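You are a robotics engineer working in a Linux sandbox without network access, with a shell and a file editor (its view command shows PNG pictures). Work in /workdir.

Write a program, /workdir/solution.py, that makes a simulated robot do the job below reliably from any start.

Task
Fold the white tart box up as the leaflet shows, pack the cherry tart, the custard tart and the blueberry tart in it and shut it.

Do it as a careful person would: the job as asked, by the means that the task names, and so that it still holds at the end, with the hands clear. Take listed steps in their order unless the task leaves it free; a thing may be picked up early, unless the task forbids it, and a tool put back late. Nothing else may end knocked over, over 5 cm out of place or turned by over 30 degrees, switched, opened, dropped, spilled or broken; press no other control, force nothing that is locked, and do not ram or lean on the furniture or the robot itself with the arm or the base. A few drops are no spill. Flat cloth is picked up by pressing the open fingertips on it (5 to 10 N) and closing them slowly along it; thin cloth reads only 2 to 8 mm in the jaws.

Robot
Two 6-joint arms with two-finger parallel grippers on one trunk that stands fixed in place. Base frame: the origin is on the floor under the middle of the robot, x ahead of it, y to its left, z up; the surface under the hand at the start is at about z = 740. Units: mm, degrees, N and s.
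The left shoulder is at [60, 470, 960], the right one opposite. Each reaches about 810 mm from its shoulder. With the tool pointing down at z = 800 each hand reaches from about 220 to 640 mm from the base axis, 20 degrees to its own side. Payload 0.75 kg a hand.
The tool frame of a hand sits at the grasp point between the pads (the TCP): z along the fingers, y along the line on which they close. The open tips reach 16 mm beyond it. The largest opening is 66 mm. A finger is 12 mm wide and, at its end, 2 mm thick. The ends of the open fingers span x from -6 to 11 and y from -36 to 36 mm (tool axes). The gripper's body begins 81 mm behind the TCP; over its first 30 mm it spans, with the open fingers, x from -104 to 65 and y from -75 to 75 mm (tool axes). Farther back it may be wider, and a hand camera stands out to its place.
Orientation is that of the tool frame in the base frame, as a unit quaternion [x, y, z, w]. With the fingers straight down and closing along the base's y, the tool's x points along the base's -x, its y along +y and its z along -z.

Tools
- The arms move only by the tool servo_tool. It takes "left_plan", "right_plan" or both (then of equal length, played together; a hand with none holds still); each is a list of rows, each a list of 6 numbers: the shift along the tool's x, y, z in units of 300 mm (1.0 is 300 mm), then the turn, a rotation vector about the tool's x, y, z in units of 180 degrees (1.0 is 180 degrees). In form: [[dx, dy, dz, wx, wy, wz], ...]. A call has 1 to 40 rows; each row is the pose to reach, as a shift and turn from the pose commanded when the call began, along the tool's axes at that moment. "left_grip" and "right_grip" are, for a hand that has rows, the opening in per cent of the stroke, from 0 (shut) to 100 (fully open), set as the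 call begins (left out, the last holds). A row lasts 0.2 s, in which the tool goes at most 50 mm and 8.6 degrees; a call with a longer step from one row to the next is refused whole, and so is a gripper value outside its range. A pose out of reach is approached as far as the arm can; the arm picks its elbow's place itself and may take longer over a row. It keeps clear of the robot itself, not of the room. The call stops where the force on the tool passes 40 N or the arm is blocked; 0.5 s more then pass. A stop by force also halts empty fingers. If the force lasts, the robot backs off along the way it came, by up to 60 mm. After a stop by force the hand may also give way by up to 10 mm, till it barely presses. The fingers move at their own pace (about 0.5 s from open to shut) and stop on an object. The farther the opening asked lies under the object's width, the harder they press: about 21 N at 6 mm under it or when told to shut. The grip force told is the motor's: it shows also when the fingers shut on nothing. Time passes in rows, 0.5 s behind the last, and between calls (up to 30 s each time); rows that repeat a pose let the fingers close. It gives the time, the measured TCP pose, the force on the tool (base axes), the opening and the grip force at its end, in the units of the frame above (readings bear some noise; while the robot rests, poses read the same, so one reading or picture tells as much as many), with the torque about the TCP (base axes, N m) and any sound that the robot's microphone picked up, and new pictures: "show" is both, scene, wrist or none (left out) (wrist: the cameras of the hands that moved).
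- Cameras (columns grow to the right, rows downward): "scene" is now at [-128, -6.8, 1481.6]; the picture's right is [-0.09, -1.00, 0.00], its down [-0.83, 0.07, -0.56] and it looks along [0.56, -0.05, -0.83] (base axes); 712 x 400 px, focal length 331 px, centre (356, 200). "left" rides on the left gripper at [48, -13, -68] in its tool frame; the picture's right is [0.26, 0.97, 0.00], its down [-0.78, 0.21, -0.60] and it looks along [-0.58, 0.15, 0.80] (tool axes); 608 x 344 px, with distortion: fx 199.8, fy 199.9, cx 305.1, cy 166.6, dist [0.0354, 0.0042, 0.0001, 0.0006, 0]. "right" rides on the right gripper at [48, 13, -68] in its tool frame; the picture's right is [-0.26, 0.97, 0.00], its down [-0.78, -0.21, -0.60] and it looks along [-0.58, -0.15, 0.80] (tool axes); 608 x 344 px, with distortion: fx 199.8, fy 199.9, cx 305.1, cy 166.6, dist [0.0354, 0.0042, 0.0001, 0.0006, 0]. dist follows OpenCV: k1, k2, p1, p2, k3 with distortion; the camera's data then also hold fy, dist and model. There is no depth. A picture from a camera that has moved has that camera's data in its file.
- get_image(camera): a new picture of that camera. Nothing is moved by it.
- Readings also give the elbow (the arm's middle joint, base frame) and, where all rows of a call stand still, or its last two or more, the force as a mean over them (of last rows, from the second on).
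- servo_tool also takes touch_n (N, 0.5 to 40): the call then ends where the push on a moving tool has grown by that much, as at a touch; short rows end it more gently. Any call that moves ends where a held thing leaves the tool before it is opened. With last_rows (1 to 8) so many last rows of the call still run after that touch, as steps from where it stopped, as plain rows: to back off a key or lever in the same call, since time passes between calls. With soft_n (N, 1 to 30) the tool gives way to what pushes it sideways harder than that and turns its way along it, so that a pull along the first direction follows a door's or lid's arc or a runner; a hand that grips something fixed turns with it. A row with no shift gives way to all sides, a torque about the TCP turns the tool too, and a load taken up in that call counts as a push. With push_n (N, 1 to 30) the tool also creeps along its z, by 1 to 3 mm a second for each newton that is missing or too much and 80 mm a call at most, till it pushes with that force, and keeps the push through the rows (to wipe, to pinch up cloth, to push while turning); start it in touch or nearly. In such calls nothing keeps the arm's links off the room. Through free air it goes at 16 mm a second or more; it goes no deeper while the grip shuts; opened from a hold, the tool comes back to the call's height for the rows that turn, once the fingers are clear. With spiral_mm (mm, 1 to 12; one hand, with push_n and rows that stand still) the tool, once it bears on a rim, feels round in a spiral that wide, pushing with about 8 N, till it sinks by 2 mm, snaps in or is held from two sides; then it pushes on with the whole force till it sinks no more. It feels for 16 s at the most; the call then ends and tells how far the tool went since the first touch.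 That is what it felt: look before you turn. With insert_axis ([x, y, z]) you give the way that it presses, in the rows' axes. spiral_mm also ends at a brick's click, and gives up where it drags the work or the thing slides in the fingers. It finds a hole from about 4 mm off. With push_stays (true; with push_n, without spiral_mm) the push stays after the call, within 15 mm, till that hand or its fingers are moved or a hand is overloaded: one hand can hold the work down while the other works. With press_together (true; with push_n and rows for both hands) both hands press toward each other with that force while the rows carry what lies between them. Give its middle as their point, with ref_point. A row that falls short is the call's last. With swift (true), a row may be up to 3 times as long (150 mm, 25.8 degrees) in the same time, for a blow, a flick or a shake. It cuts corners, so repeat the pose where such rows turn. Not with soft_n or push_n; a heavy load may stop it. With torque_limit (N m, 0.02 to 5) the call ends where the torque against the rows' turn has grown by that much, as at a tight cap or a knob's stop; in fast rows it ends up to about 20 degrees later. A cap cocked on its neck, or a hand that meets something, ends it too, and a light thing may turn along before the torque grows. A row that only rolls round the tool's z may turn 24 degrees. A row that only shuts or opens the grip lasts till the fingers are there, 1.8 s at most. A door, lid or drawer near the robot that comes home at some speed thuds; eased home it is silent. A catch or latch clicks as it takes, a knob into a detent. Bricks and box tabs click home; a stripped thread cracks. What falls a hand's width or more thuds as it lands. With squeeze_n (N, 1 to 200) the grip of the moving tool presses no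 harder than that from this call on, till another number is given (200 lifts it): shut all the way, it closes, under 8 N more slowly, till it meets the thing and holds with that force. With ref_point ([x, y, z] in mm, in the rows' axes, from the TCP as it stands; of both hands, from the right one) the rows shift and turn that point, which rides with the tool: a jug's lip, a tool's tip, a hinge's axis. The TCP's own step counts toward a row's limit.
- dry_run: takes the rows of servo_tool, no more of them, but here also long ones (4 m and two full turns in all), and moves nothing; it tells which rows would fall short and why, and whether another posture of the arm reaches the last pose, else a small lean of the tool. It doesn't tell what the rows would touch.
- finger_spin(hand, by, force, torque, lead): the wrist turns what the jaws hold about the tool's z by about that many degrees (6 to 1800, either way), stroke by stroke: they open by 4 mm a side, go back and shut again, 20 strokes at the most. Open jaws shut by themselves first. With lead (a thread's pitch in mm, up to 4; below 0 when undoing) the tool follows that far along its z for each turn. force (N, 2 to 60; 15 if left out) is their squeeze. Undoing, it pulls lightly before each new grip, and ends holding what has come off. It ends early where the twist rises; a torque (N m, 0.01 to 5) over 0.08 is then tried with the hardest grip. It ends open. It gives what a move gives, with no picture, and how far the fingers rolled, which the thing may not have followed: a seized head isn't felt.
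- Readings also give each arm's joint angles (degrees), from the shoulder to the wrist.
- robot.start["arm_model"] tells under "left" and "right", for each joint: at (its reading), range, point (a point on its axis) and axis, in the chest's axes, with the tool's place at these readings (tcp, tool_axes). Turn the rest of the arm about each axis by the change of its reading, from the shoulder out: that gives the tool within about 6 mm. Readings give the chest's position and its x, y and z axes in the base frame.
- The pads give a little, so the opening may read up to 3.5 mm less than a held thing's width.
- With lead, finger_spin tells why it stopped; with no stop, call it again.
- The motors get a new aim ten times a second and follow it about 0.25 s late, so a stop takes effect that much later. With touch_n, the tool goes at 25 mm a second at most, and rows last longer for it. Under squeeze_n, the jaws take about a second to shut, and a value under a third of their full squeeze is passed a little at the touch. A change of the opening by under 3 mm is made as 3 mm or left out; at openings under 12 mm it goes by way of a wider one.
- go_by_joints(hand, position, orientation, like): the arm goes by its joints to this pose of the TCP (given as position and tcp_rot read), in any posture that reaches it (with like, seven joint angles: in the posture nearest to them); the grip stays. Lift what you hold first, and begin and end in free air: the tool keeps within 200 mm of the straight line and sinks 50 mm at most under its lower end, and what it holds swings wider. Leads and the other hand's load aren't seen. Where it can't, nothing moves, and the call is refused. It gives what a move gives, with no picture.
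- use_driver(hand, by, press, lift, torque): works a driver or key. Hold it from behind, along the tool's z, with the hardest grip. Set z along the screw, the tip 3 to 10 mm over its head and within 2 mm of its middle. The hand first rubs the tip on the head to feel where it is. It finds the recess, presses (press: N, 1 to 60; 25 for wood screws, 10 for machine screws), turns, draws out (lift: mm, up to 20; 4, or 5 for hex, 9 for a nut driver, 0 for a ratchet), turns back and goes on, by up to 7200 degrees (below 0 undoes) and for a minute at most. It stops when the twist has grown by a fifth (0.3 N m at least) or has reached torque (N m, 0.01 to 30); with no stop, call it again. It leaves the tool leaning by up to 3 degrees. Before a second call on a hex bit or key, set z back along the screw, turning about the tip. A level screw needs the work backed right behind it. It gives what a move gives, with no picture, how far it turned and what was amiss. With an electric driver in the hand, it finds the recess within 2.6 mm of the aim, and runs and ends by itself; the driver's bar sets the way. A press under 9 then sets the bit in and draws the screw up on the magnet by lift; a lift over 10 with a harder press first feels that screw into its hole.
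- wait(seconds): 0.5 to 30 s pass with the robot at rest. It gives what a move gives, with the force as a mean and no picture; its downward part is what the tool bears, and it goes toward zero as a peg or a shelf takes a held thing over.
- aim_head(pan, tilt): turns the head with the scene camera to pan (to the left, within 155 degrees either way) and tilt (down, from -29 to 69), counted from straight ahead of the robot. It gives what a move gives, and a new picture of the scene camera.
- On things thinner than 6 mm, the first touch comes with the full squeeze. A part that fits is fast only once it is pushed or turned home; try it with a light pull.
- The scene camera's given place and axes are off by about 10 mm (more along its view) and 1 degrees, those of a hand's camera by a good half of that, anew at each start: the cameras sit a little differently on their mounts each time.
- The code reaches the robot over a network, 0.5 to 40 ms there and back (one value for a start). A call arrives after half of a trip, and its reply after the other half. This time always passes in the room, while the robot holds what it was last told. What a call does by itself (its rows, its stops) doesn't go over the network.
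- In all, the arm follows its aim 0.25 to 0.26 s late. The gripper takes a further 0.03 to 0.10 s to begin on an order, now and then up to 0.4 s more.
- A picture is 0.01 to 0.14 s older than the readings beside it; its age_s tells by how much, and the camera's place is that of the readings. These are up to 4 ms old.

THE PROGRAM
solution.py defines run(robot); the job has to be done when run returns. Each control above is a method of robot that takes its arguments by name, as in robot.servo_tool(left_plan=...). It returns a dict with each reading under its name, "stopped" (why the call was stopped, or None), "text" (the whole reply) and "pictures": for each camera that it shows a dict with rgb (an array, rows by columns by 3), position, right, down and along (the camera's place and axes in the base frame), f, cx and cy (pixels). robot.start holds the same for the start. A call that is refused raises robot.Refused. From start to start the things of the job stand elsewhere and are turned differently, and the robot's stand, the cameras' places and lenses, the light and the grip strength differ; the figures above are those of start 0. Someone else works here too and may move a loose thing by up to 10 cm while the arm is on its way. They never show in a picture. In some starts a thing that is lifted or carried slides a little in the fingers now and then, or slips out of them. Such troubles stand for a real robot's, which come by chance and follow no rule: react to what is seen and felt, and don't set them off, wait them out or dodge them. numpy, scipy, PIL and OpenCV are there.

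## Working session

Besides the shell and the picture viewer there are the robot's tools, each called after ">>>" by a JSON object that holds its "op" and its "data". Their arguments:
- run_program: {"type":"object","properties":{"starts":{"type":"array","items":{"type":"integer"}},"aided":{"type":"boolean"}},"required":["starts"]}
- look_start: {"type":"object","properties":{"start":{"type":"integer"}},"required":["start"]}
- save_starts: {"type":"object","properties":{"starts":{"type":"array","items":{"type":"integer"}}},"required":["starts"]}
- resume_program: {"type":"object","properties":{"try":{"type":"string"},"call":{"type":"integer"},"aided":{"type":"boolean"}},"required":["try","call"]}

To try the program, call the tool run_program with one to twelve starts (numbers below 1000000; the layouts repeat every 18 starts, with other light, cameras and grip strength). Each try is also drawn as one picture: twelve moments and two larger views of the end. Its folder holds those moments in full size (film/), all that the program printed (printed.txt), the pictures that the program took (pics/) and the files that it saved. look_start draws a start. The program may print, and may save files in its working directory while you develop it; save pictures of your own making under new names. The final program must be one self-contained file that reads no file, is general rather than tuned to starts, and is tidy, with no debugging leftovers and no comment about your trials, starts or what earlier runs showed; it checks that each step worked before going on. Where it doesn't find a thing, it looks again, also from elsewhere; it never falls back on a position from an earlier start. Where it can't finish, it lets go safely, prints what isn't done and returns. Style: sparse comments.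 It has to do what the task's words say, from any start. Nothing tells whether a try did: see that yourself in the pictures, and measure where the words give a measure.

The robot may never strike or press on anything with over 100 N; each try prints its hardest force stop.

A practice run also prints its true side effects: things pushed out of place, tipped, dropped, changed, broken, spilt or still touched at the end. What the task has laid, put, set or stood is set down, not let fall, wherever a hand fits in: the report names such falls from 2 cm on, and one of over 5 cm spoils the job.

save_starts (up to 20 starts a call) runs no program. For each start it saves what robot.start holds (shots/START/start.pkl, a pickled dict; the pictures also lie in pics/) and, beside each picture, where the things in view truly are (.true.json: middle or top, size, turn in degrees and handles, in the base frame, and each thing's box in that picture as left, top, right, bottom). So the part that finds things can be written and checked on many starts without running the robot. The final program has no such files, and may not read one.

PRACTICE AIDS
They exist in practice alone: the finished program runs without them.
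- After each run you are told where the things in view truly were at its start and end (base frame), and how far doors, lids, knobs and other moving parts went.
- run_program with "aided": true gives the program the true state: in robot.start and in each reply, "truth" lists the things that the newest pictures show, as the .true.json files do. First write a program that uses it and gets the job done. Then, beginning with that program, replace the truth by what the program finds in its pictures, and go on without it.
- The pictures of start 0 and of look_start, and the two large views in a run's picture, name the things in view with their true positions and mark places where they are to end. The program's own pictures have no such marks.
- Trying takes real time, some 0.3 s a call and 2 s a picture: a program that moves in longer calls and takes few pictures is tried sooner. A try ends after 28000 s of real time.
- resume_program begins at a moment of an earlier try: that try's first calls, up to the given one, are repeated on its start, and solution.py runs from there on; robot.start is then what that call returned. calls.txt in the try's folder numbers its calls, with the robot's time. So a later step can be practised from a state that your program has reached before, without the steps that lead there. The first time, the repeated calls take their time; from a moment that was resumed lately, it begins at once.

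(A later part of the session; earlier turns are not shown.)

```bash
cd /workdir; wc runs/094_start135/dev.txt runs/094_start136/dev.txt; grep -n '==' runs/094_start135/dev.txt | head -100; ls runs/094_start135; cat src/x1.py; cat src/dev.py
```

```text
   93  1135  5801 runs/094_start135/dev.txt
  249  2399 13394 runs/094_start136/dev.txt
  342  3534 19195 total
7:== 53 fold the far side t121
25:== 249 fold the near side t574
34:== 353 raise the inner wall t764
36:== 384 fold the far front ear t822
43:== 421 fold the near front ear t924
46:== 440 lock the front wall t993
57:== 524 fold the far back ear t1211
60:== 547 fold the near back ear t1292
63:== 567 raise the back wall t1378
70:== 627 fold the far wing t1530
74:== 641 fold the near wing t1604
78:== 655 fold the flap t1677
87:== 712 pack t1819
calls.txt
dev.txt
film
film.png
log.pkl
marks.pkl
pics
printed.txt
solution.py

import base64, zlib
STATE=None; STATES=[]
class Dev(Job):
    mend=False; depth=0
    def n(s): return len(s.robot.log)-1
    def truth(s,things=None):
        b=Box(s.box.base,s.last if hasattr(s,'last') else ()); th=true_box(things or s.robot.get_image(camera='scene')['truth'],b); s.last=dict(b.angle); return b,th
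    def sight(s,name):
        n=len(s.calibration.sights); super().sight(name); s.robot.log[-1]['tag']='sight'
        if len(s.calibration.sights)==n: print('  sight rejected',name,s.n())
    def view(s,name,slack=None):
        v=super().view(name,slack); e=s.robot.log[-1]; e['camera']=v.camera
        if s.box: e['box']=(s.box.base,dict(s.box.angle))
        if name=='scene': s.scene_i=s.n()
        return v
    def follow(s,start,views,guesses):
        r=super().follow(start,views,guesses); s.share=r[0]; s.robot.log[s.scene_i]['guesses']=[[dict(x) for x in g] for g in guesses]; return r
    def look(s,*g):
        v=super().look(*g); e=s.robot.log[s.scene_i]; e['tag']='look'; e['views']=len(v)
        if not e.get('truth'):
            if g: print('#',s.scene_i,say(s.box))
            return v
        b,th=s.truth(e['truth']); D=inv(b.base)@s.box.base; d=np.r_[s.box.base[:2,3]-b.base[:2,3],yaw_of(D)]; e['true']=(b.base,dict(b.angle))
        bad={n:s.box.angle[n] for n in CREASES if abs(s.box.angle[n]-b.angle[n])>4 and 'white tart box '+TRUE[n] in th}
        jump=not hasattr(s,'d0') or abs(d-s.d0).max()>1.5; s.d0=d
        if g or bad or jump or s.share<.55: print('#',s.scene_i,'(%.0f %.0f %.0f)'%(*b.base[:2,3],yaw_of(b.base)),*['%s=%.0f'%(short(n),b.angle[n]) for n in CREASES if any(n in x[0] for x in g)],'err',d,'sh%.2f'%s.share,*['SAW %s=%.0f/%.0f'%(short(n),a,b.angle[n]) for n,a in bad.items()])
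        if s.mend: s.box.angle.update({n:b.angle[n] for n,a in bad.items() if abs(a-b.angle[n])>8})
        return v
    def peek(s,tag):
        if not s.robot.start.get('truth'): return
        b,th=s.truth(); s.robot.log[-1]['tag']=tag; D=inv(s.box.base)@b.base; R=b.base[:3,:3].T
        print('   ',s.n(),tag,'d(%.0f %.0f %.1f)'%(*D[:2,3],yaw_of(D)),*['%s=%.0f'%(short(n),a) for n,a in b.angle.items() if abs(a-s.box.angle[n])>1.5],*['%s F%s m%s w%.0f/%.0f'%(h[0],(R@a.force).round(),(R@s.miss(h)).round(),a.width,a.grip_force) for h,a in s.arm.items() if not s.parked(h)])
    def find_tarts(s):
        super().find_tarts(); e=s.robot.log[s.scene_i]
        if e.get('truth'):
            T={t['name']:t for t in e['truth']}; d={k[:2]:(c-T[k+' tart']['centre'][:2]).round() for k,c in s.tarts.items() if k+' tart' in T}
            if max(norm(x) for x in d.values())>5: print('  tarts off',s.n(),d)
    def carry(s,kind,hand,pick,put):
        print('  carry',s.n(),kind,hand,tf(pick,PAD)[:2].round(),'->',tf(put,PAD)[:2].round(),'slants',[round(deg(np.arccos(-T[2,2]))) for T in (pick,put)]); super().carry(kind,hand,pick,put)
    def set_down(s,hand,T,above=24):
        if not 40<s.arm[hand].width<48: print('    w',s.arm[hand].width)
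        super().set_down(hand,T,above)
    def slide(s,r): print('  slide',s.n(),'to (%.0f %.0f %.0f)'%(*r[-1][:2,3],yaw_of(r[-1]))); super().slide(r)
    def drag(s,r): print('  drag',s.n(),'to (%.0f %.0f %.0f)'%(*r[-1][:2,3],yaw_of(r[-1]))); super().drag(r)
    def survey(s,n):
        if STATE and (s.box.angle['near side']>3 or len(s.calibration.places)>2): return
        print('  survey',s.n(),say(s.box)); super().survey(n)
    def get_bearings(s):
        if not STATE: super().get_bearings()
    def bring(s,*a):
        if not (STATE and not s.depth): super().bring(*a)
    def see_to(s,what,done,*a,**k):
        if done(): return
        s.mark(what); s.depth+=1
        try: super().see_to(what,done,*a,**k)
        finally: s.depth-=1
    def pack_tarts(s): s.mark('pack'); super().pack_tarts()
    def twist(s,h,n):
        g,room=s.twisting_grasp(h,n)
        if not n.endswith('ear'): print('  twist',s.n(),n,'slant %.0f room %.0f'%(deg(np.arcsin(-g[1,2])),room))
        return super().twist(h,n)
    def anchor(s): print('  anchor',s.n()); super().anchor()
    def tuck_flap(s,t): s.peek('tipped'); super().tuck_flap(t); s.peek('tucked')
    def mark(s,what):
        n=s.n()+(STATE[1] if STATE else 0); print('==',n,what,'t%.0f'%(time.time()-s.t0))
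        c=s.calibration
        s.marks[n]=zlib.compress(pickle.dumps(dict(arm={h:dict(a.__dict__) for h,a in s.arm.items()},cal=(c.head,c.mounts,c.places,c.sights),box=(s.box.base,dict(s.box.angle)),
            room=(s.room.outline,np.float16(s.room.edge),np.float16(s.room.obstacle)),tarts=dict(s.tarts),more=dict(axes=dict(s.axes),unsure=set(s.unsure),clicks=s.clicks),lean=s.room.lean)))
    def restore(s,blob):
        d=pickle.loads(zlib.decompress(base64.b64decode(blob))); c=s.calibration
        for h in SIGN: s.arm[h].__dict__.update(d['arm'][h])
        c.head,c.mounts,c.places,c.sights=d['cal']; s.box=Box(*d['box']); s.tarts=d['tarts']; s.last=dict(s.box.angle)
        s.room.outline=d['room'][0]; s.room.edge,s.room.obstacle=map(np.float32,d['room'][1:]); s.room.lean=d.get('lean',np.array([.3,0,0]))
        s.__dict__.update(d.get('more',dict(axes={k:UP for k in TARTS},unsure=set(),clicks=2)))
def run(robot):
    global STATE
    import sys; out=sys.stdout; sys.stdout=open('dev.txt','w',buffering=1)
    r=Spy(robot); st=r.start
    if STATES:
        sg=list(st['left_position'])+list(st['right_position']) if 'left_position' in st else list(list(st['pictures'].values())[0]['rgb'][::7,::7].mean((0,1)))*2
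        STATE=min(STATES,key=lambda x:norm(np.subtract(x[2],sg))); print('state',STATE[3],STATE[1])
    if STATE: Calibration.__init__=lambda s,arms,start: setattr(s,'arms',arms)
    if 'left_position' not in r.start: Arm.read0,Arm.read=Arm.read,lambda s,x: s.read0(x) if 'left_position' in x else None
    j=Dev(r); r.job=j; j.t0=time.time(); j.marks={'off':STATE[1] if STATE else 0}
    if STATE: j.restore(STATE[0])
    try: script(j)
    except Failed as e: print('FAILED',e)
    finally: r.save(); pickle.dump(j.marks,open('marks.pkl','wb')); print('calls',j.n(),'real',round(time.time()-j.t0)); sys.stdout=out; print(*open('dev.txt').read().split('\n')[-3:])


# ======== development hooks
import pickle, time
np.set_printoptions(precision=1, suppress=True, linewidth=220)
CAL8={'left':[0.92,1.39,-0.8,-3.39,0.55,-0.51, 0,-0.07,-0.03,0.22,0.05,0.32, -2.41,0.33,0.6,-0.31,0.16,0.21],
      'right':[-1.31,1.1,-1.33,2.53,1.46,-1.46, 0,-0.06,0.19,-0.44,0.33,0.22, -3.43,4.5,3.38,0.02,-0.72,-0.36]}
TRUE={'front':'front wall','top':'wall top','inner':'inner wall','back':'back wall','lid':'lid','flap':'lid flap'}
for n_,t_ in (('near','left'),('far','right')):
    TRUE.update({n_+' side':t_+' side',n_+' wing':t_+' lid wing',n_+' front ear':t_+' front ear',n_+' back ear':t_+' back ear'})
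def short(n): return ''.join(w[0] for w in n.split()) if ' ' in n else n[:3]
def true_box(things,box):
    th={t['name']:t for t in things}; src=[];dst=[]
    for n,t in TRUE.items():
        t=th.get('white tart box '+t)
        if t: box.angle[n]=t['now']
    if box.angle['top']>60 and box.angle['front']==0: box.angle['front']=90.
    b0=box.base; box.base=np.eye(4); F=box.frames(); box.base=b0
    for n in ('front','back','near side','far side','top','inner','lid','flap'):
        t=th.get('white tart box '+TRUE[n])
        if t and PANELS[n][0]=='base':
            src.append(tf(F[n],PANELS[n][1][:3,3])[:2]); dst.append(t['pivot'][:2])
    if 'white tart box' in th: src.append([0,0]); dst.append(th['white tart box']['centre'][:2])
    if len(src)>1:
        s=np.array(src,float)@[1,1j]; d=np.array(dst,float)@[1,1j]; a=np.angle(((d-d.mean())*np.conj(s-s.mean())).sum()); c=d.mean()-s.mean()*np.exp(1j*a)
        box.base=flat_pose(c.real,c.imag,deg(a))
    return th
def say(box): return '(%.1f %.1f %.1f) '%(*box.base[:2,3],yaw_of(box.base))+' '.join('%s=%.0f'%(short(n),a) for n,a in box.angle.items() if abs(a)>.6)
class Spy:
    """wraps the robot: logs all replies"""
    def __init__(s,robot): s.r=robot; s.start=robot.start; s.log=[dict(robot.start)]; s.Refused=robot.Refused; s.job=None
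    def __getattr__(s,name):
        def call(**kw):
            r=getattr(s.r,name)(**kw); e=dict(r); e['call']=name; s.log.append(e)
            if s.job: e['cal']={h:a.cal.copy() for h,a in s.job.arm.items()}; e['goal']={h:a.goal for h,a in s.job.arm.items()}
            n=[l[:170] for l in r.get('text','').split('\n') if not l.startswith(('stops so','clock','left_','right_','chest','head','left joints','right joints','scene','left cam','right cam'))]
            if n and name!='get_image' or r.get('stopped') or r.get('sound'): print('  NOTE',len(s.log)-1,*[l.split('; the comm')[0].split('(the read')[0] for l in n])
            return r
        return call
    def save(s): pickle.dump(s.log,open('log.pkl','wb'))
```

```bash
cd /workdir; cat runs/094_start135/dev.txt | cut -c1-230; cat runs/094_start135/printed.txt | cut -c1-300 | tail -30
```

```text
  anchor 0
  survey 6 (342.2 210.4 -38.5) 
# 29 (331 216 -38) err [ 8.4 -5.7 -0.7] sh0.95
# 49 (331 216 -38) err [-3.   0.3 -0.1] sh0.95
# 52 (331 216 -38) err [-0.7  2.6  0.5] sh0.95
  tarts off 53 {'cu': array([3., 4.]), 'ch': array([2., 4.]), 'bl': array([-1.,  5.])}
== 53 fold the far side t121
  NOTE 68 stopped in row 4 (left hand): the held thing left the tool
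  anchor 68
# 80 (328 214 -38) fs=20 ffe=0 fbe=0 err [-1.   2.5  0.6] sh0.94 SAW fbe=-17/0
# 84 (328 214 -38) err [-0.9  2.5  0.6] sh0.95 SAW fbe=-17/0
# 104 (328 213 -38) fs=38 ffe=0 fbe=0 err [-0.9  2.9  0.5] sh0.94 SAW fbe=-24/0
# 108 (328 213 -38) err [-0.9  2.7  0.5] sh0.93 SAW fbe=-24/0
# 127 (328 213 -38) fs=88 ffe=-22 fbe=-22 err [-0.1  2.7  0.3] sh0.81
# 152 (328 213 -37) fs=94 ffe=-37 fbe=-37 err [-0.1  2.3  0.2] sh0.79
  tarts off 156 {'cu': array([3., 4.]), 'ch': array([2., 4.]), 'bl': array([-1.,  5.])}
  carry 163 cherry right [516. -92.] -> [ 590. -190.] slants [8, 8]
  tarts off 178 {'cu': array([3., 4.]), 'bl': array([-1.,  5.]), 'ch': array([ 8., 10.])}
  carry 186 custard left [459. -12.] -> [575. 105.] slants [16, 16]
  tarts off 198 {'bl': array([-1.,  5.]), 'ch': array([ 8., 10.]), 'cu': array([3., 1.])}
  slide 198 to (435 20 -70)
# 209 (432 16 -71) err [1.3 3.5 0.6] sh0.75
  survey 210 (433.7 19.5 -70.0) fs=90 ffe=-37 fbe=-37
# 249 (432 16 -71) err [5.6 7.7 1.4] sh0.88
== 249 fold the near side t574
# 275 (431 18 -71) ns=6 nfe=0 nbe=0 err [5.6 7.3 0.9] sh0.77
  NOTE 294 stopped in row 4 (left hand): the force on the tool passed its limit at 40 N 
  anchor 294
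fold the near side: the left hand was stopped (stopped in row 4 (left hand): the force on the tool passed its limit at 40 N (the readings are from after the stop); the commanded pose is now the measured one)
# 300 (433 22 -71) ns=6 nfe=0 nbe=0 err [4.7 7.2 0.9] sh0.89
# 325 (431 23 -71) ns=83 nfe=1 nbe=1 err [4.6 6.7 0.8] sh0.81 SAW nbe=-4/1
# 329 (431 23 -71) err [4.6 6.6 0.8] sh0.84 SAW nbe=-5/1
# 350 (430 24 -72) ns=93 nfe=-35 nbe=-35 err [4.1 6.9 0.8] sh0.83
== 353 raise the inner wall t764
# 380 (428 25 -72) inn=20 err [4.5 8.  1. ] sh0.78 SAW inn=13/20
== 384 fold the far front ear t822
  tarts off 385 {'bl': array([-1.,  5.]), 'ch': array([ 8., 10.]), 'cu': array([3., 1.])}
  slide 385 to (395 -30 -82)
# 388 (428 25 -72) err [5.4 7.3 1.1] sh0.82 SAW inn=14/20
# 396 (389 -36 -83) err [6.3 6.5 1.1] sh0.72 SAW inn=15/20
    416 waited d(7 -6 -1.0) inn=20 ffe=150 l F[-3. -1. 19.] m[1. 2. 1.] w0/25 r F[-0.  1. -1.] m[ 1.  0. -0.] w2/21
# 420 (390 -38 -83) ffe=87 err [6.4 6.3 0.9] sh0.75
== 421 fold the near front ear t924
    430 waited d(6 -6 -0.7) inn=20 ns=89 nfe=150 l F[-1. -1. 17.] m[2. 2. 1.] w0/26 r F[-1.  0.  0.] m[-1. -0.  1.] w2/18
# 434 (390 -38 -83) nfe=87 err [5.8 6.7 0.7] sh0.65
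== 440 lock the front wall t993
  NOTE 457 stopped in row 2 (left hand): the force on the tool passed its limit at 40 N 
  anchor 457
lock the front wall: the right hand was stopped (stopped in row 2 (left hand): the force on the tool passed its limit at 40 N (the readings are from after the stop); the commanded pose is now the measured one)
# 467 (387 -35 -84) fro=39 top=1 inn=22 ns=90 nfe=87 fs=89 ffe=87 err [4.5 6.7 1.1] sh0.78
  NOTE 493 stopped in row 5 (right hand): the held thing left the tool
  anchor 493
  NOTE 505 stopped in row 3 (right hand): the held thing left the tool
  anchor 505
  NOTE 514 heard: click, click
# 518 (388 -36 -83) fro=90 top=80 inn=99 ns=90 nfe=90 fs=90 ffe=90 err [5.4 6.4 0.8] sh0.74
== 524 fold the far back ear t1211
    542 waited d(5 -7 -0.7) nbe=-35 fbe=150 l F[-3. -1. -0.] m[-2.  1.  3.] w2/17 r F[ 1. -1. 21.] m[-0. -0. -1.] w51/1
# 546 (387 -34 -83) fbe=87 err [5.9 6.2 0.9] sh0.79
== 547 fold the near back ear t1292
    556 waited d(5 -6 -0.4) nbe=150 l F[-1. -0. -1.] m[-0.  1.  2.] w2/18 r F[ 1. -1. 20.] m[ 0.  0. -1.] w51/0
# 560 (386 -34 -83) nbe=87 err [5.1 6.2 0.7] sh0.62 SAW nbe=81/87
== 567 raise the back wall t1378
# 570 (386 -34 -83) err [6.  5.7 1. ] sh0.82 SAW nbe=82/87
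  NOTE 586 stopped in row 2 (left hand): the held thing left the tool
  anchor 586
# 596 (388 -39 -83) fla=31 err [6.2 5.9 1.2] sh0.80
    623 up d(5 -6 -0.9) bac=82 lid=30 nbe=89 fbe=89 l F[-1.  0. -0.] m[-1.  2. -0.] w66/0 r F[ 2. -3. 20.] m[ 0.  1. -1.] w0/26
# 626 (389 -39 -82) bac=37 lid=17 fla=36 err [4.6 6.7 0.3] sh0.59
== 627 fold the far wing t1530
  twist 627 far wing slant 20 room 34
    636 waited d(5 -6 -0.3) bac=39 lid=13 fla=-11 nbe=87 fw=149 fbe=87 l F[ 1.  2. -2.] m[-2.  2. -2.] w2/33 r F[ 2. -2. 20.] m[-1.  1. -1.] w0/26
# 640 (389 -38 -82) fla=-1 fw=88 err [6.2 8.3 1. ] sh0.56
== 641 fold the near wing t1604
  twist 641 near wing slant 5 room 7
    650 waited d(6 -6 -0.7) fla=-27 nw=148 l F[-2.  0.  0.] m[-2.  1. -1.] w2/33 r F[ 1. -2. 20.] m[-1.  2. -1.] w0/26
# 654 (389 -38 -82) fla=-4 nw=88 err [5.1 7.4 1.1] sh0.69 SAW fla=3/-4
== 655 fold the flap t1677
  tarts off 663 {'bl': array([-1.,  5.]), 'ch': array([ 8., 10.]), 'cu': array([3., 1.])}
  slide 663 to (435 -15 -88)
# 679 (426 -22 -89) err [6.2 5.6 1. ] sh0.81 SAW fla=1/-4
# 685 (426 -22 -89) err [4.8 6.5 0.8] sh0.81 SAW fla=1/-4
  twist 691 flap slant 68 room -7
# 694 (426 -22 -89) err [4.5 6.9 0.7] sh0.76 SAW fla=1/-4
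    701 waited d(7 -4 -0.9) bac=32 lid=18 fla=119 nw=88 nbe=87 l F[2. 1. 0.] m[ 2. -1.  2.] w2/33 r F[ 3. -3. 20.] m[ 0.  2. -1.] w0/25
# 705 (427 -22 -89) fla=58 err [4.3 7.  0.8] sh0.74
== 712 pack t1819
  tarts off 713 {'ch': array([ 8., 10.]), 'cu': array([3., 1.])}
  carry 719 cherry right [ 592. -190.] -> [404.  22.] slants [16, 16]
  tarts off 737 {'cu': array([3., 1.]), 'ch': array([3., 5.])}
  carry 745 custard left [575. 103.] -> [404. -49.] slants [24, 24]
Not done: pack the tarts, shut the box (the box is lost from sight).
calls 771 real 1973
Not done: pack the tarts, shut the box (the box is lost from sight). calls 771 real 1973 
```

View /workdir/runs/094_start135/film.png

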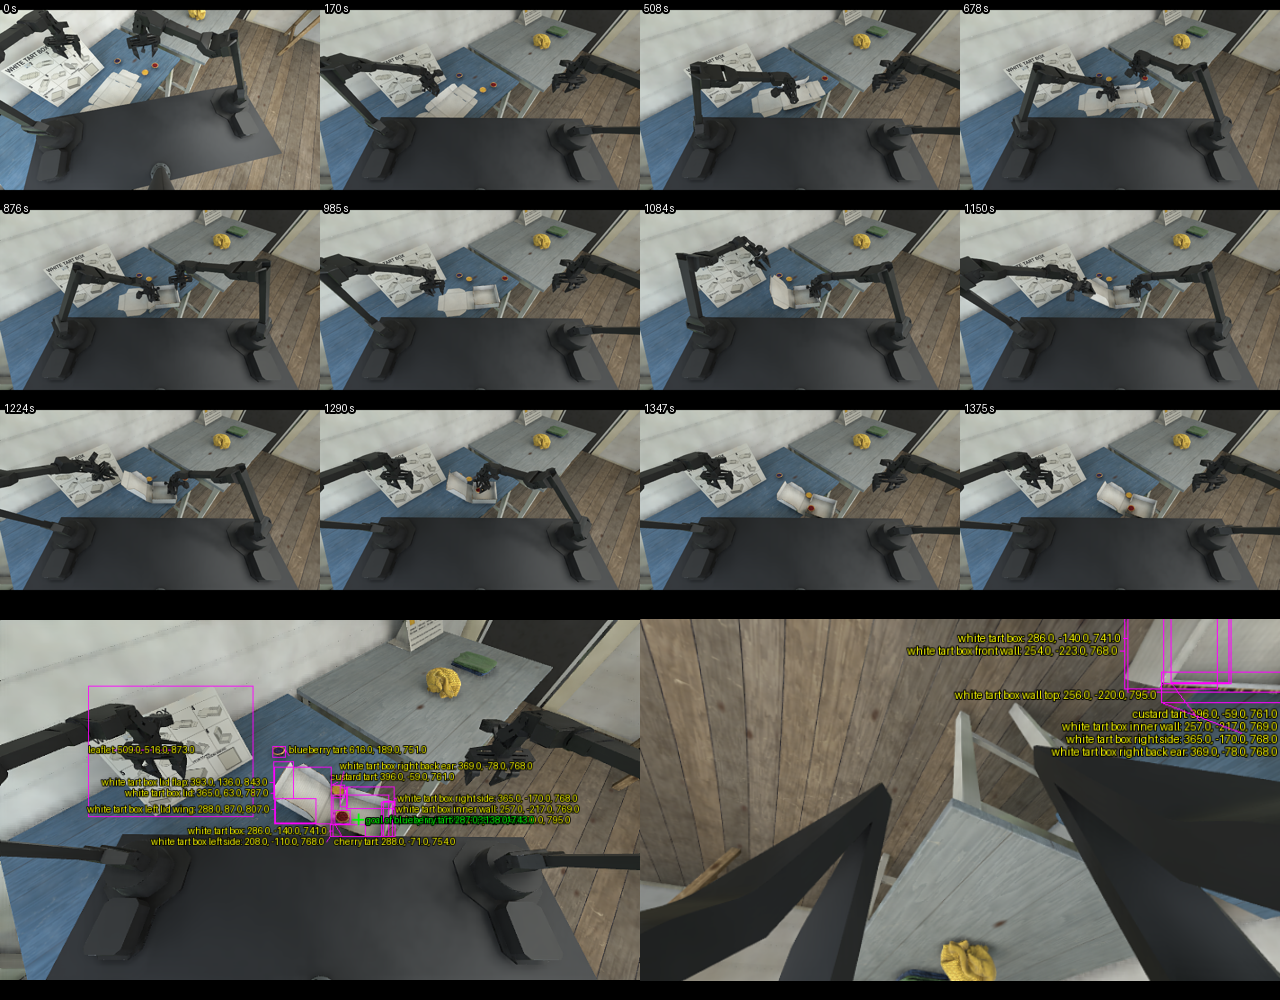

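```bash
cd /workdir; sed -n 735,775p runs/094_start135/calls.txt | cut -c1-200; ls runs/094_start135/pics | tail -30; cat work/mont.py
```

```text
735 1305.2 s servo_tool
736 1305.2 s get_image
737 1305.3 s get_image
738 1307.3 s servo_tool
739 1312.1 s servo_tool
740 1312.2 s get_image
741 1313.6 s servo_tool
742 1314.8 s servo_tool
743 1315.9 s servo_tool
744 1317.0 s servo_tool
745 1317.0 s get_image
746 1318.9 s servo_tool
747 1321.6 s servo_tool
748 1323.7 s servo_tool
749 1328.1 s servo_tool
750 1328.1 s get_image
751 1329.5 s servo_tool
752 1330.7 s servo_tool
753 1331.8 s servo_tool
754 1333.0 s servo_tool
755 1334.5 s servo_tool
756 1336.0 s servo_tool
757 1337.8 s servo_tool
758 1337.8 s get_image
759 1339.0 s servo_tool
760 1346.6 s servo_tool
761 1346.6 s get_image
762 1346.9 s get_image
763 1351.2 s servo_tool
764 1351.2 s get_image
765 1351.2 s get_image
766 1352.7 s servo_tool
767 1356.7 s servo_tool
768 1361.7 s servo_tool
769 1369.7 s servo_tool
770 1370.9 s servo_tool
771 1374.8 s servo_tool
749_scene.json
749_scene.png
753_right.json
753_right.png
755_right.json
755_right.png
761_scene.json
761_scene.png
769_right.json
769_right.png
772_scene.json
772_scene.png
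773_scene.json
773_scene.png
776_left.json
776_left.png
781_left.json
781_left.png
786_scene.json
786_scene.png
794_left.json
794_left.png
797_scene.json
797_scene.png
798_scene.json
798_scene.png
800_scene.json
800_scene.png
801_right.json
801_right.png
import sys, cv2, numpy as np
d, out = sys.argv[1], sys.argv[2]
names = sys.argv[3:]
ims=[]
for n in names:
    im = cv2.imread('runs/%s/pics/%s.png'%(d,n))
    if 'scene' in n:
        im = im[60:340,130:626]
    im = cv2.resize(im,(500,283))
    cv2.putText(im,n,(5,18),0,.6,(0,255,255),2)
    ims.append(im)
while len(ims)%3: ims.append(np.zeros_like(ims[0]))
cv2.imwrite(out,np.vstack([np.hstack(ims[i:i+3]) for i in range(0,len(ims),3)]))
```

```bash
cd /workdir; cat src/d_plan.py; cat src/b_box.py
```

```text
# ---------------------------------------------------------------- moving about

OPEN = 66.
TIGHT = -27  # the least room that will do
PARK = {hand: place(DOWN, [300, -440 * SIGN[hand], 950]) for hand in SIGN}
ASIDE = {'left': place(rz(50) @ DOWN, [210, 650, 1030]), 'right': PARK['right']}


def best(choices, rate):
    """The first choice with room enough, else the roomiest, and its room."""
    found = None, -np.inf
    for choice in choices:
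        room = rate(choice)
        if room > found[1]:
            found = choice, room
        if room >= 0:
            break
    return found


def need(found):
    choice, room = found
    if room < TIGHT:
        raise NoRoom('a hand finds no room for its work')
    return choice


class Planner(Mover):
    def __init__(self, robot):
        super().__init__(robot)
        self.box, self.room, self.tarts = None, Room(), {}
        self.alone = False

    def things(self, but):
        """Points on what stands about and is not to be touched."""
        P = [CRUST + [*centre, TABLE + 11] for kind, centre in self.tarts.items() if not (kind in but or self.alone)]
        P = np.vstack(P + [[[0, 0, 1e4]]] + ([self.box.rims(but)] if self.box else []))
        return P[P[:, 2] > TABLE + 8]

    def ease(self, hand, path, width=OPEN, touching=()):
        """How much room the tightest pose of a path leaves; under 0 it is too tight."""
        joints = [ik(hand, T) for T in path]
        if any(q is None for q in joints) or abs(np.diff(joints + joints[-1:], axis=0)).max() > 150:
            return -999
        limit = min(min((q - Q_MIN).min(), (Q_MAX - q).min(), q[4] - 8, q[2] - 20) for q in joints)
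        if limit < 1:
            return limit - 100
        other = self.arm[OTHER[hand]]
        own, theirs = hand_blocks(hand, width), hand_blocks(other.hand, other.width)
        points, their_points = block_points(own), tf(other.goal, block_points(theirs))
        their_arm, things = forearm(other.hand, other.goal), self.things(touching)
        room = [4 * (limit - 7)]
        for T in path:
            back, there = inv(T), tf(T, points)
            room += [block_gap(DECK, there) - 25, norm((there - shoulder(hand))[:, :2], axis=1).min() - 95,
                     tf(T, block_points(own[:4]))[:, 2].min() - TABLE - 5,
                     2 * (block_gap(own, tf(back, things)) - 8), self.room.gap(there) - 20]
            if apart(T, other.goal)[0] < 500 and not self.alone:
                room += [block_gap(own, tf(back, their_points)) - 30, block_gap(own, tf(back, their_arm)) - 65,
                         block_gap(theirs, tf(inv(other.goal), there)) - 30,
                         block_gap(theirs, tf(inv(other.goal), forearm(hand, T))) - 65]
        return min(room)

    def swing(self, hand, T, **options):
        """Go to T through free air, by way of the hand's own side or from higher up if need be."""
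        start = self.arm[hand].goal
        home = tf(PARK[hand], TIP)

        def leg(A, B):
            a, b = ik(hand, A), ik(hand, B)
            if a is None or b is None:
                return [B]
            n = int(max(abs(b - a).max() / 7, apart(A, B)[0] / 40)) + 1
            return [place(fk(hand, q)[:3, :3], p) for q, p in
                    zip(np.linspace(a, b, n + 1)[1:], np.linspace(tf(A, TIP), tf(B, TIP), n + 1)[1:])]

        def drawn_back(A, share, up):
            p, q = tf(A, TIP), ik(hand, A)
            p = p + (home - p) * share + [0, 0, up]
            turn = bearing(p - shoulder(hand)) - SIGN[hand] * q[0]
            return place(rz(turn) @ A[:3, :3], p)

        if ik(hand, T) is None:
            raise Failed('a pose is out of reach')
        routes = [[]] + [[drawn_back(start, s, up), drawn_back(T, s, up)]
                         for s, up in ((.2, 0), (.25, 20), (0, 70), (.5, 30), (1, 0), (.3, 130))]
        paths = [sum((leg(A, B) for A, B in zip([start] + route, route + [T])), []) for route in routes]
        ends = min(0, self.ease(hand, [start]), self.ease(hand, [T]))
        path = need(best(paths, lambda path: self.ease(hand, path[:-1] or path) - max(ends, -40)))
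        self.go(hand, *path, step=45, turn=8, **options)

    def parked(self, hand):
        return apart(self.arm[hand].goal, PARK[hand])[0] < 5

    def park(self, hand):
        if not self.parked(hand):
            self.rise(hand, 100)
            self.swing(hand, PARK[hand], grip=OPEN, squeeze_n=200)

    def hover(self, hand, T, height=100, **options):
        self.rise(hand, height, carrying=options.get('carrying', False))
        self.swing(hand, shift(0, 0, TABLE + height - tf(T, TIP)[2]) @ T, **options)

    def retreat(self, hand):
        """Let go of whatever the hand presses or holds, back it out and park it."""
        arm = self.arm[hand]
        if arm.press:
            self.go(hand, shift(0, 0, 4) @ arm.goal, press=0, rows=3)
        if arm.grip_force > 2 and arm.width > .8:
            self.go(hand, arm.goal, grip=arm.width + 16, squeeze_n=200, hold=2, free=False)
        if not self.parked(hand) and block_gap(hand_blocks(hand, arm.width), tf(inv(arm.goal), self.things(()))) < 30:
            backs = [arm.goal @ shift(0, 0, -far) for far in (60 + 60 * norm(arm.goal[:2, 2]), 50, 25, 0)]
            self.go(hand, best(backs, lambda T: joint_margin(hand, T) - 1)[0])
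        self.park(hand)

    def clear_hands(self):
        for attempt in range(3):
            try:
                for hand in sorted(SIGN, key=lambda hand: self.arm[hand].press):
                    self.retreat(hand)
                return
            except Stopped as trouble:
                print('clear the hands: %s' % trouble)
        raise Failed('the hands do not come clear')


# ---------------------------------------------------------------- looking

class Looker(Planner):
    def __init__(self, robot):
        super().__init__(robot)
        self.calibration = Calibration(self.arm, robot.start)
        self.axes, self.unsure, self.surveys = {}, set(TARTS), 0

    def view(self, name, slack=None):
        picture = self.robot.get_image(camera=name)['pictures'][name]
        camera = self.calibration.camera(name, self.calibration.joints(name, picture))
        return View(picture, camera, slack or ((.5, .04) if name == 'scene' else (.5, .15)))

    def find_blank(self):
        """Find the flat box, with the hands out of the way; gives the view that shows it."""
        for hand in SIGN:
            self.swing(hand, ASIDE[hand], grip=OPEN)
        for pan in (0, 25, -25):
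            self.robot.aim_head(pan=pan, tilt=56)
            view, box = self.view('scene', (10, 1)), Box(flat_pose(420, 80, 0))
            box.base = search(box, view, 400, range(0, 360, 5))
            if fit(box, [view], np.r_[30, 30, 10, box.slack()], (8, 6, 4, 3, 2, 2))[1] > .5:
                self.box = box
                return view
        raise Failed('the flat box is not found')

    def map_room(self, view, box):
        view.camera = self.calibration.camera('scene', told_pose(view.lens))
        box.base = search(box, view, 60, range(-6, 7, 2))
        self.room = Room()
        self.room.add_table(view, box)
        self.room.add_leaflet(view, box)

    def get_bearings(self):
        self.anchor()
        for arm in self.arm.values():
            arm.goal = arm.pose
        view = self.find_blank()
        blank = Box(self.box.base)
        self.map_room(view, blank)
        self.survey(8)
        self.map_room(view, blank)
        self.find_tarts()

    def sight(self, name):
        """Add a picture of the box to the calibration, if the box is plain in it."""
        view, box = self.view(name, (15, 3)), Box(self.box.base, self.box.angle)
        view.camera = box.base @ inv(search(box, view, 70, range(-12, 13, 3))) @ view.camera
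        told, share = fit(box, [view], np.r_[[.001] * 3, box.slack()], (16, 12, 8, 4, 3, 2, 2)[2 * (name == 'scene'):])
        if share > .5:
            self.calibration.add(name, view, box, told)

    def viewpoints(self, hand, count, targets=None):
        """Poses that show some points, or the box, to a hand's camera from postures as unlike as can be."""
        if targets is None:
            targets = [P for P in tf(self.box.base, [[70, 0, 0], [-50, 0, 0], [-170, 0, 0]]) if P[0] > 290]
        leans = [(0, 0)] + [(lean, way) for lean in (22, 42) for way in range(0, 360, 60)]
        poses = [place(rz(way) @ ry(lean) @ rz(spin - way) @ DOWN, target, [-20, 0, distance])
                 for target in targets for lean, way in leans for spin in range(0, 360, 45) for distance in (140, 240)]
        poses = [T for T in poses
                 if joint_margin(hand, T) > 10 and (abs(ik(hand, T)[3:] - [0, 75, 0]) < [70, 50, 140]).all()]
        postures = np.reshape([ik(hand, T) for T in poses], (-1, 6)) * [2, 2, 2, 1.5, 2, 1]
        chosen, unlike = [], norm(postures - postures.sum(0) / max(1, len(poses)), axis=1) + 500
        while len(chosen) < count and unlike.max(initial=0) > 0:
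            i = unlike.argmax()
            unlike[i] = 0
            if self.ease(hand, [poses[i], shift(0, 0, -30) @ poses[i]]) >= 0:
                chosen.append(poses[i])
                unlike = np.minimum(unlike, norm(postures - postures[i], axis=1))
        return sorted(chosen, key=lambda T: ik(hand, T)[5])

    def tour(self, hand, count, targets=None):
        """Lead a hand round its viewpoints, leaving out those that it can't get to."""
        for T in self.viewpoints(hand, count, targets):
            try:
                self.swing(hand, T, grip=OPEN)
            except Failed:
                continue
            yield

    def survey(self, count):
        """Calibrate both arms and the head on the box where it lies."""
        calibration = self.calibration
        self.clear_hands()
        for hand in SIGN:
            for _ in range(3):
                before = len(calibration.sights)
                calibration.places.append([*self.box.base[:2, 3], yaw_of(self.box.base)])
                self.sight('scene')
                calibration.solve()
                start = self.box.base = flat_pose(*calibration.places[-1])
                for _ in self.tour(hand, count):
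                    self.sight(hand)
                self.park(hand)
                self.look()
                if apart(start, self.box.base, (0, 0, 0))[0] < 15 and len(calibration.sights) > before + 3:
                    break
                del calibration.sights[before:], calibration.places[-1]
            else:
                raise Failed('the %s camera does not make out the box' % hand)
            calibration.solve()
            self.box.base = flat_pose(*calibration.places[-1])
        for hand, arm in self.arm.items():
            arm.goal = arm.pose
            self.go(hand, PARK[hand])
        self.room.add_table(self.look()[0], self.box)
        self.surveys += 1

    def follow(self, start, views, guesses):
        box, cameras = Box(start, self.box.angle), [view.camera for view in views]
        fit(box, views, np.r_[10, 10, 3, box.slack() / 20], (5, 3))
        for some in guesses:
            scan(box, views, some)
        loose = [any(name in some[0] for some in guesses) for name in CREASES]
        share = fit(box, views, np.r_[10, 10, 3, np.where(loose, 5, box.slack())], (3, 2, 2))[1]
        for view, camera in zip(views, cameras):
            view.camera = camera
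        return share, box

    def fallen(self, kind):
        return self.axes[kind][2] < .9

    def packed(self, kind):
        """Whether a tart stands in the box, by itself and where the wings and the flap come down clear of it."""
        x, y, _ = tf(inv(self.box.base), [*self.tarts[kind], TABLE])
        free = all(norm(self.tarts[kind] - centre) > 45 for other, centre in self.tarts.items() if other != kind)
        standing = not (kind in self.unsure or self.fallen(kind))
        return self.box.angle['back'] > 25 and standing and free and -62 < x < 49 and abs(y) < 50

    def box_at(self, base):
        """Take a new place of the box; what is packed in it goes along."""
        move = base @ inv(self.box.base)
        self.tarts.update({kind: tf(move, [*self.tarts[kind], TABLE])[:2] for kind in filter(self.packed, self.tarts)})
        self.box.base = base

    def look(self, *guesses):
        """Bring the model of the box up to date. Each argument lists the states that some creases may be in."""
        for attempt in range(3):
            near = [hand for hand, arm in self.arm.items() if not (self.parked(hand) or arm.press)]
            views = [self.view(name) for name in ['scene'] + near]
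            found = [self.follow(self.box.base, views, guesses)]
            if found[0][0] < .55:
                found.append(self.follow(search(self.box, views[0], 150, range(-40, 41, 4)), views, guesses))
            share, box = max(found, key=lambda fitted: fitted[0])
            if share > .4:
                self.box.angle = box.angle
                self.box_at(box.base)
                return views
            self.clear_hands()
            for T in self.viewpoints('right', attempt):
                self.swing('right', T)
        raise Failed('the box is lost from sight')

    def approach(self, hand, T, height=100, **options):
        """Hover over a pose in the box's frame and look again; gives that pose in the room."""
        start = self.box.base
        self.hover(hand, start @ T, height, squeeze_n=200, **options)
        above = self.arm[hand].goal
        self.look()
        if apart(start @ T, self.box.base @ T)[0] > 10 or self.arm[hand].goal is not above:
            raise Failed('the box has moved')
        return self.box.base @ T

    def note_tarts(self, camera, kinds, grid=Grid((500, 0), 540, 2.5)):
        """Take the places of some tarts from a picture. One that has fallen over shows no filling, so it is told
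        by being the one that is missed, and only from nearby and in full view."""
        def allowed(spot):
            return (self.room.support(spot) > -45 and self.room.gap([*spot, TABLE]) > 0
                    and all(norm(spot - centre) > 30 for kind, centre in self.tarts.items() if kind not in kinds))

        view, found, fallen = self.view(camera), {}, []
        for clear, tart, colour in find_tarts(view, grid, allowed):
            if upright(tart) and clear > .2:
                found.setdefault(kind_of(colour), tart)
            elif clear > .3 and camera != 'scene' and view.shows(tf(tart, np.vstack([CRUST, CUP]))):
                fallen.append(tart)
        for kind in self.unsure & set(self.tarts) - set(found):
            found.update((kind, tart) for tart in fallen[::-1] if norm(tart[:2, 3] - self.tarts[kind]) < 250)
        for kind in set(kinds) & set(found):
            if kind in self.unsure or self.fallen(kind) or norm(found[kind][:2, 3] - self.tarts[kind]) > 12:
                self.tarts[kind], self.axes[kind] = found[kind][:2, 3], found[kind][:3, 2]
                self.unsure = self.unsure - {kind}

    def check_tart(self, hand, kind):
        """Look at a tart from the hand that is above it."""
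        self.unsure.add(kind)
        self.note_tarts(hand, [kind], Grid(self.tarts[kind], 140, 2))

    def find_tarts(self):
        """Look where the tarts are, and search from nearer for those whose place is in doubt."""
        self.clear_hands()
        self.note_tarts('scene', TARTS)
        last = [[*self.tarts[kind], TABLE] for kind in self.unsure if kind in self.tarts]
        anywhere = [[x, y, TABLE] for x in (350, 550) for y in (-300, 0, 300)]
        for (count, targets), hand in product(((2, last), (6, anywhere)), SIGN):
            if self.unsure:
                for _ in self.tour(hand, count, targets):
                    self.note_tarts(hand, self.unsure)
                    if not self.unsure:
                        break
                self.park(hand)
        if self.unsure:
            raise Failed('the %s tart is not found' % ' and the '.join(self.unsure))


# ---------------------------------------------------------------- the box

# Blank frame: origin under the middle of the base, x to the front wall, y to the far side.
CARD = 3.


def mirrored(half):
    half = np.array(half, float)
    return np.vstack([half, half[::-1] * [1, -1]])


def make_panels():
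    """name: (parent, crease frame with y outward, outline on the flat blank)"""
    def crease(x, y, outward):
        return pose(rz(outward - 90), [x, y, CARD / 2])

    panels = {
        'base': (None, None, mirrored([(89.1, 84), (-89, 84)])),
        'front': ('base', crease(89.1, 0, 0), mirrored([(142.3, 85.2), (89.1, 85.2)])),
        'top': ('front', crease(142.3, 0, 0), mirrored([(149, 81.3), (142.3, 81.3)])),
        'inner': ('top', crease(149, 0, 0),
                  mirrored([(200, 27), (203, 30), (203, 61), (200, 64), (200, 78.6), (149, 81.3)])),
        'back': ('base', crease(-89, 0, 180), mirrored([(-89, 84), (-142, 84)])),
        'lid': ('back', crease(-142, 0, 180), mirrored([(-142, 79.4), (-310.4, 79.4)])),
        'flap': ('lid', crease(-310.4, 0, 180), mirrored([(-310.4, 75), (-356, 63.5)]))}
    side = np.array([(86.3, 84), (86.3, 137.2), (-86.3, 137.2), (-86.3, 84)])
    ear = np.array([(85.7, 87), (145.7, 87), (145.7, 125.3), (125.5, 135.1), (85.7, 135.1)])
    wing = np.array([(-148.5, 79.4), (-150, 87), (-158, 99.5), (-174, 112), (-197.5, 124.7), (-286.5, 124.7),
                     (-304, 79.4)])
    for name, s in (('near', -1), ('far', 1)):
        panels[name + ' side'] = ('base', crease(0, 84 * s, 90 * s), (side * [1, s])[::s])
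        panels[name + ' wing'] = ('lid', crease(-242, 79.4 * s, 90 * s), (wing * [1, s])[::s])
        for end, e in (('front', 1), ('back', -1)):
            panels['%s %s ear' % (name, end)] = (name + ' side', crease(85.7 * e, 111 * s, 90 - 90 * e),
                                                 (ear * [e, s])[::e * s])
    return panels


PANELS = make_panels()
CREASES = list(PANELS)[1:]
LOCKED = {'front': 90., 'top': 81., 'inner': 98., 'near side': 90., 'far side': 90., 'near front ear': 90.,
          'far front ear': 90.}


def length_of(name):
    _, crease, outline = PANELS[name]
    return tf(inv(crease), np.c_[outline, np.zeros(len(outline))])[:, 1].max()


def along_outline(outline, spacing):
    return np.vstack([np.linspace(a, b, int(norm(b - a) / spacing) + 1, endpoint=False)
                      for a, b in zip(outline, np.roll(outline, -1, 0))])


RIMS = {name: along_outline(np.c_[p[2], np.full(len(p[2]), CARD / 2)], 12) for name, p in PANELS.items()}


class Box:
    def __init__(self, base, angle=()):
        self.base = base
        self.angle = dict.fromkeys(CREASES, 0.)
        self.angle.update(angle)

    def slack(self):
        """By how much each crease may have moved by itself."""
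        locked = self.angle['inner'] > 85
        return np.array([.01 if abs(a) < 1 or locked and name in LOCKED else 2. for name, a in self.angle.items()])

    def frames(self):
        """For each panel, the pose that takes it from the flat blank to the room."""
        out = {'base': self.base}
        for name in CREASES:
            parent, crease, _ = PANELS[name]
            out[name] = out[parent] @ crease @ pose(rx(self.angle[name])) @ inv(crease)
        return out

    def crease(self, name):
        return self.frames()[PANELS[name][0]] @ PANELS[name][1]

    def corners(self):
        return [tf(F, np.c_[PANELS[name][2], np.full(len(PANELS[name][2]), CARD / 2)])
                for name, F in self.frames().items()]

    def rims(self, but=()):
        return np.vstack([tf(F, RIMS[name]) for name, F in self.frames().items() if name not in but])


def span(name, low, high):
    return [{name: angle} for angle in np.arange(low, high + 1, 4.)]
```

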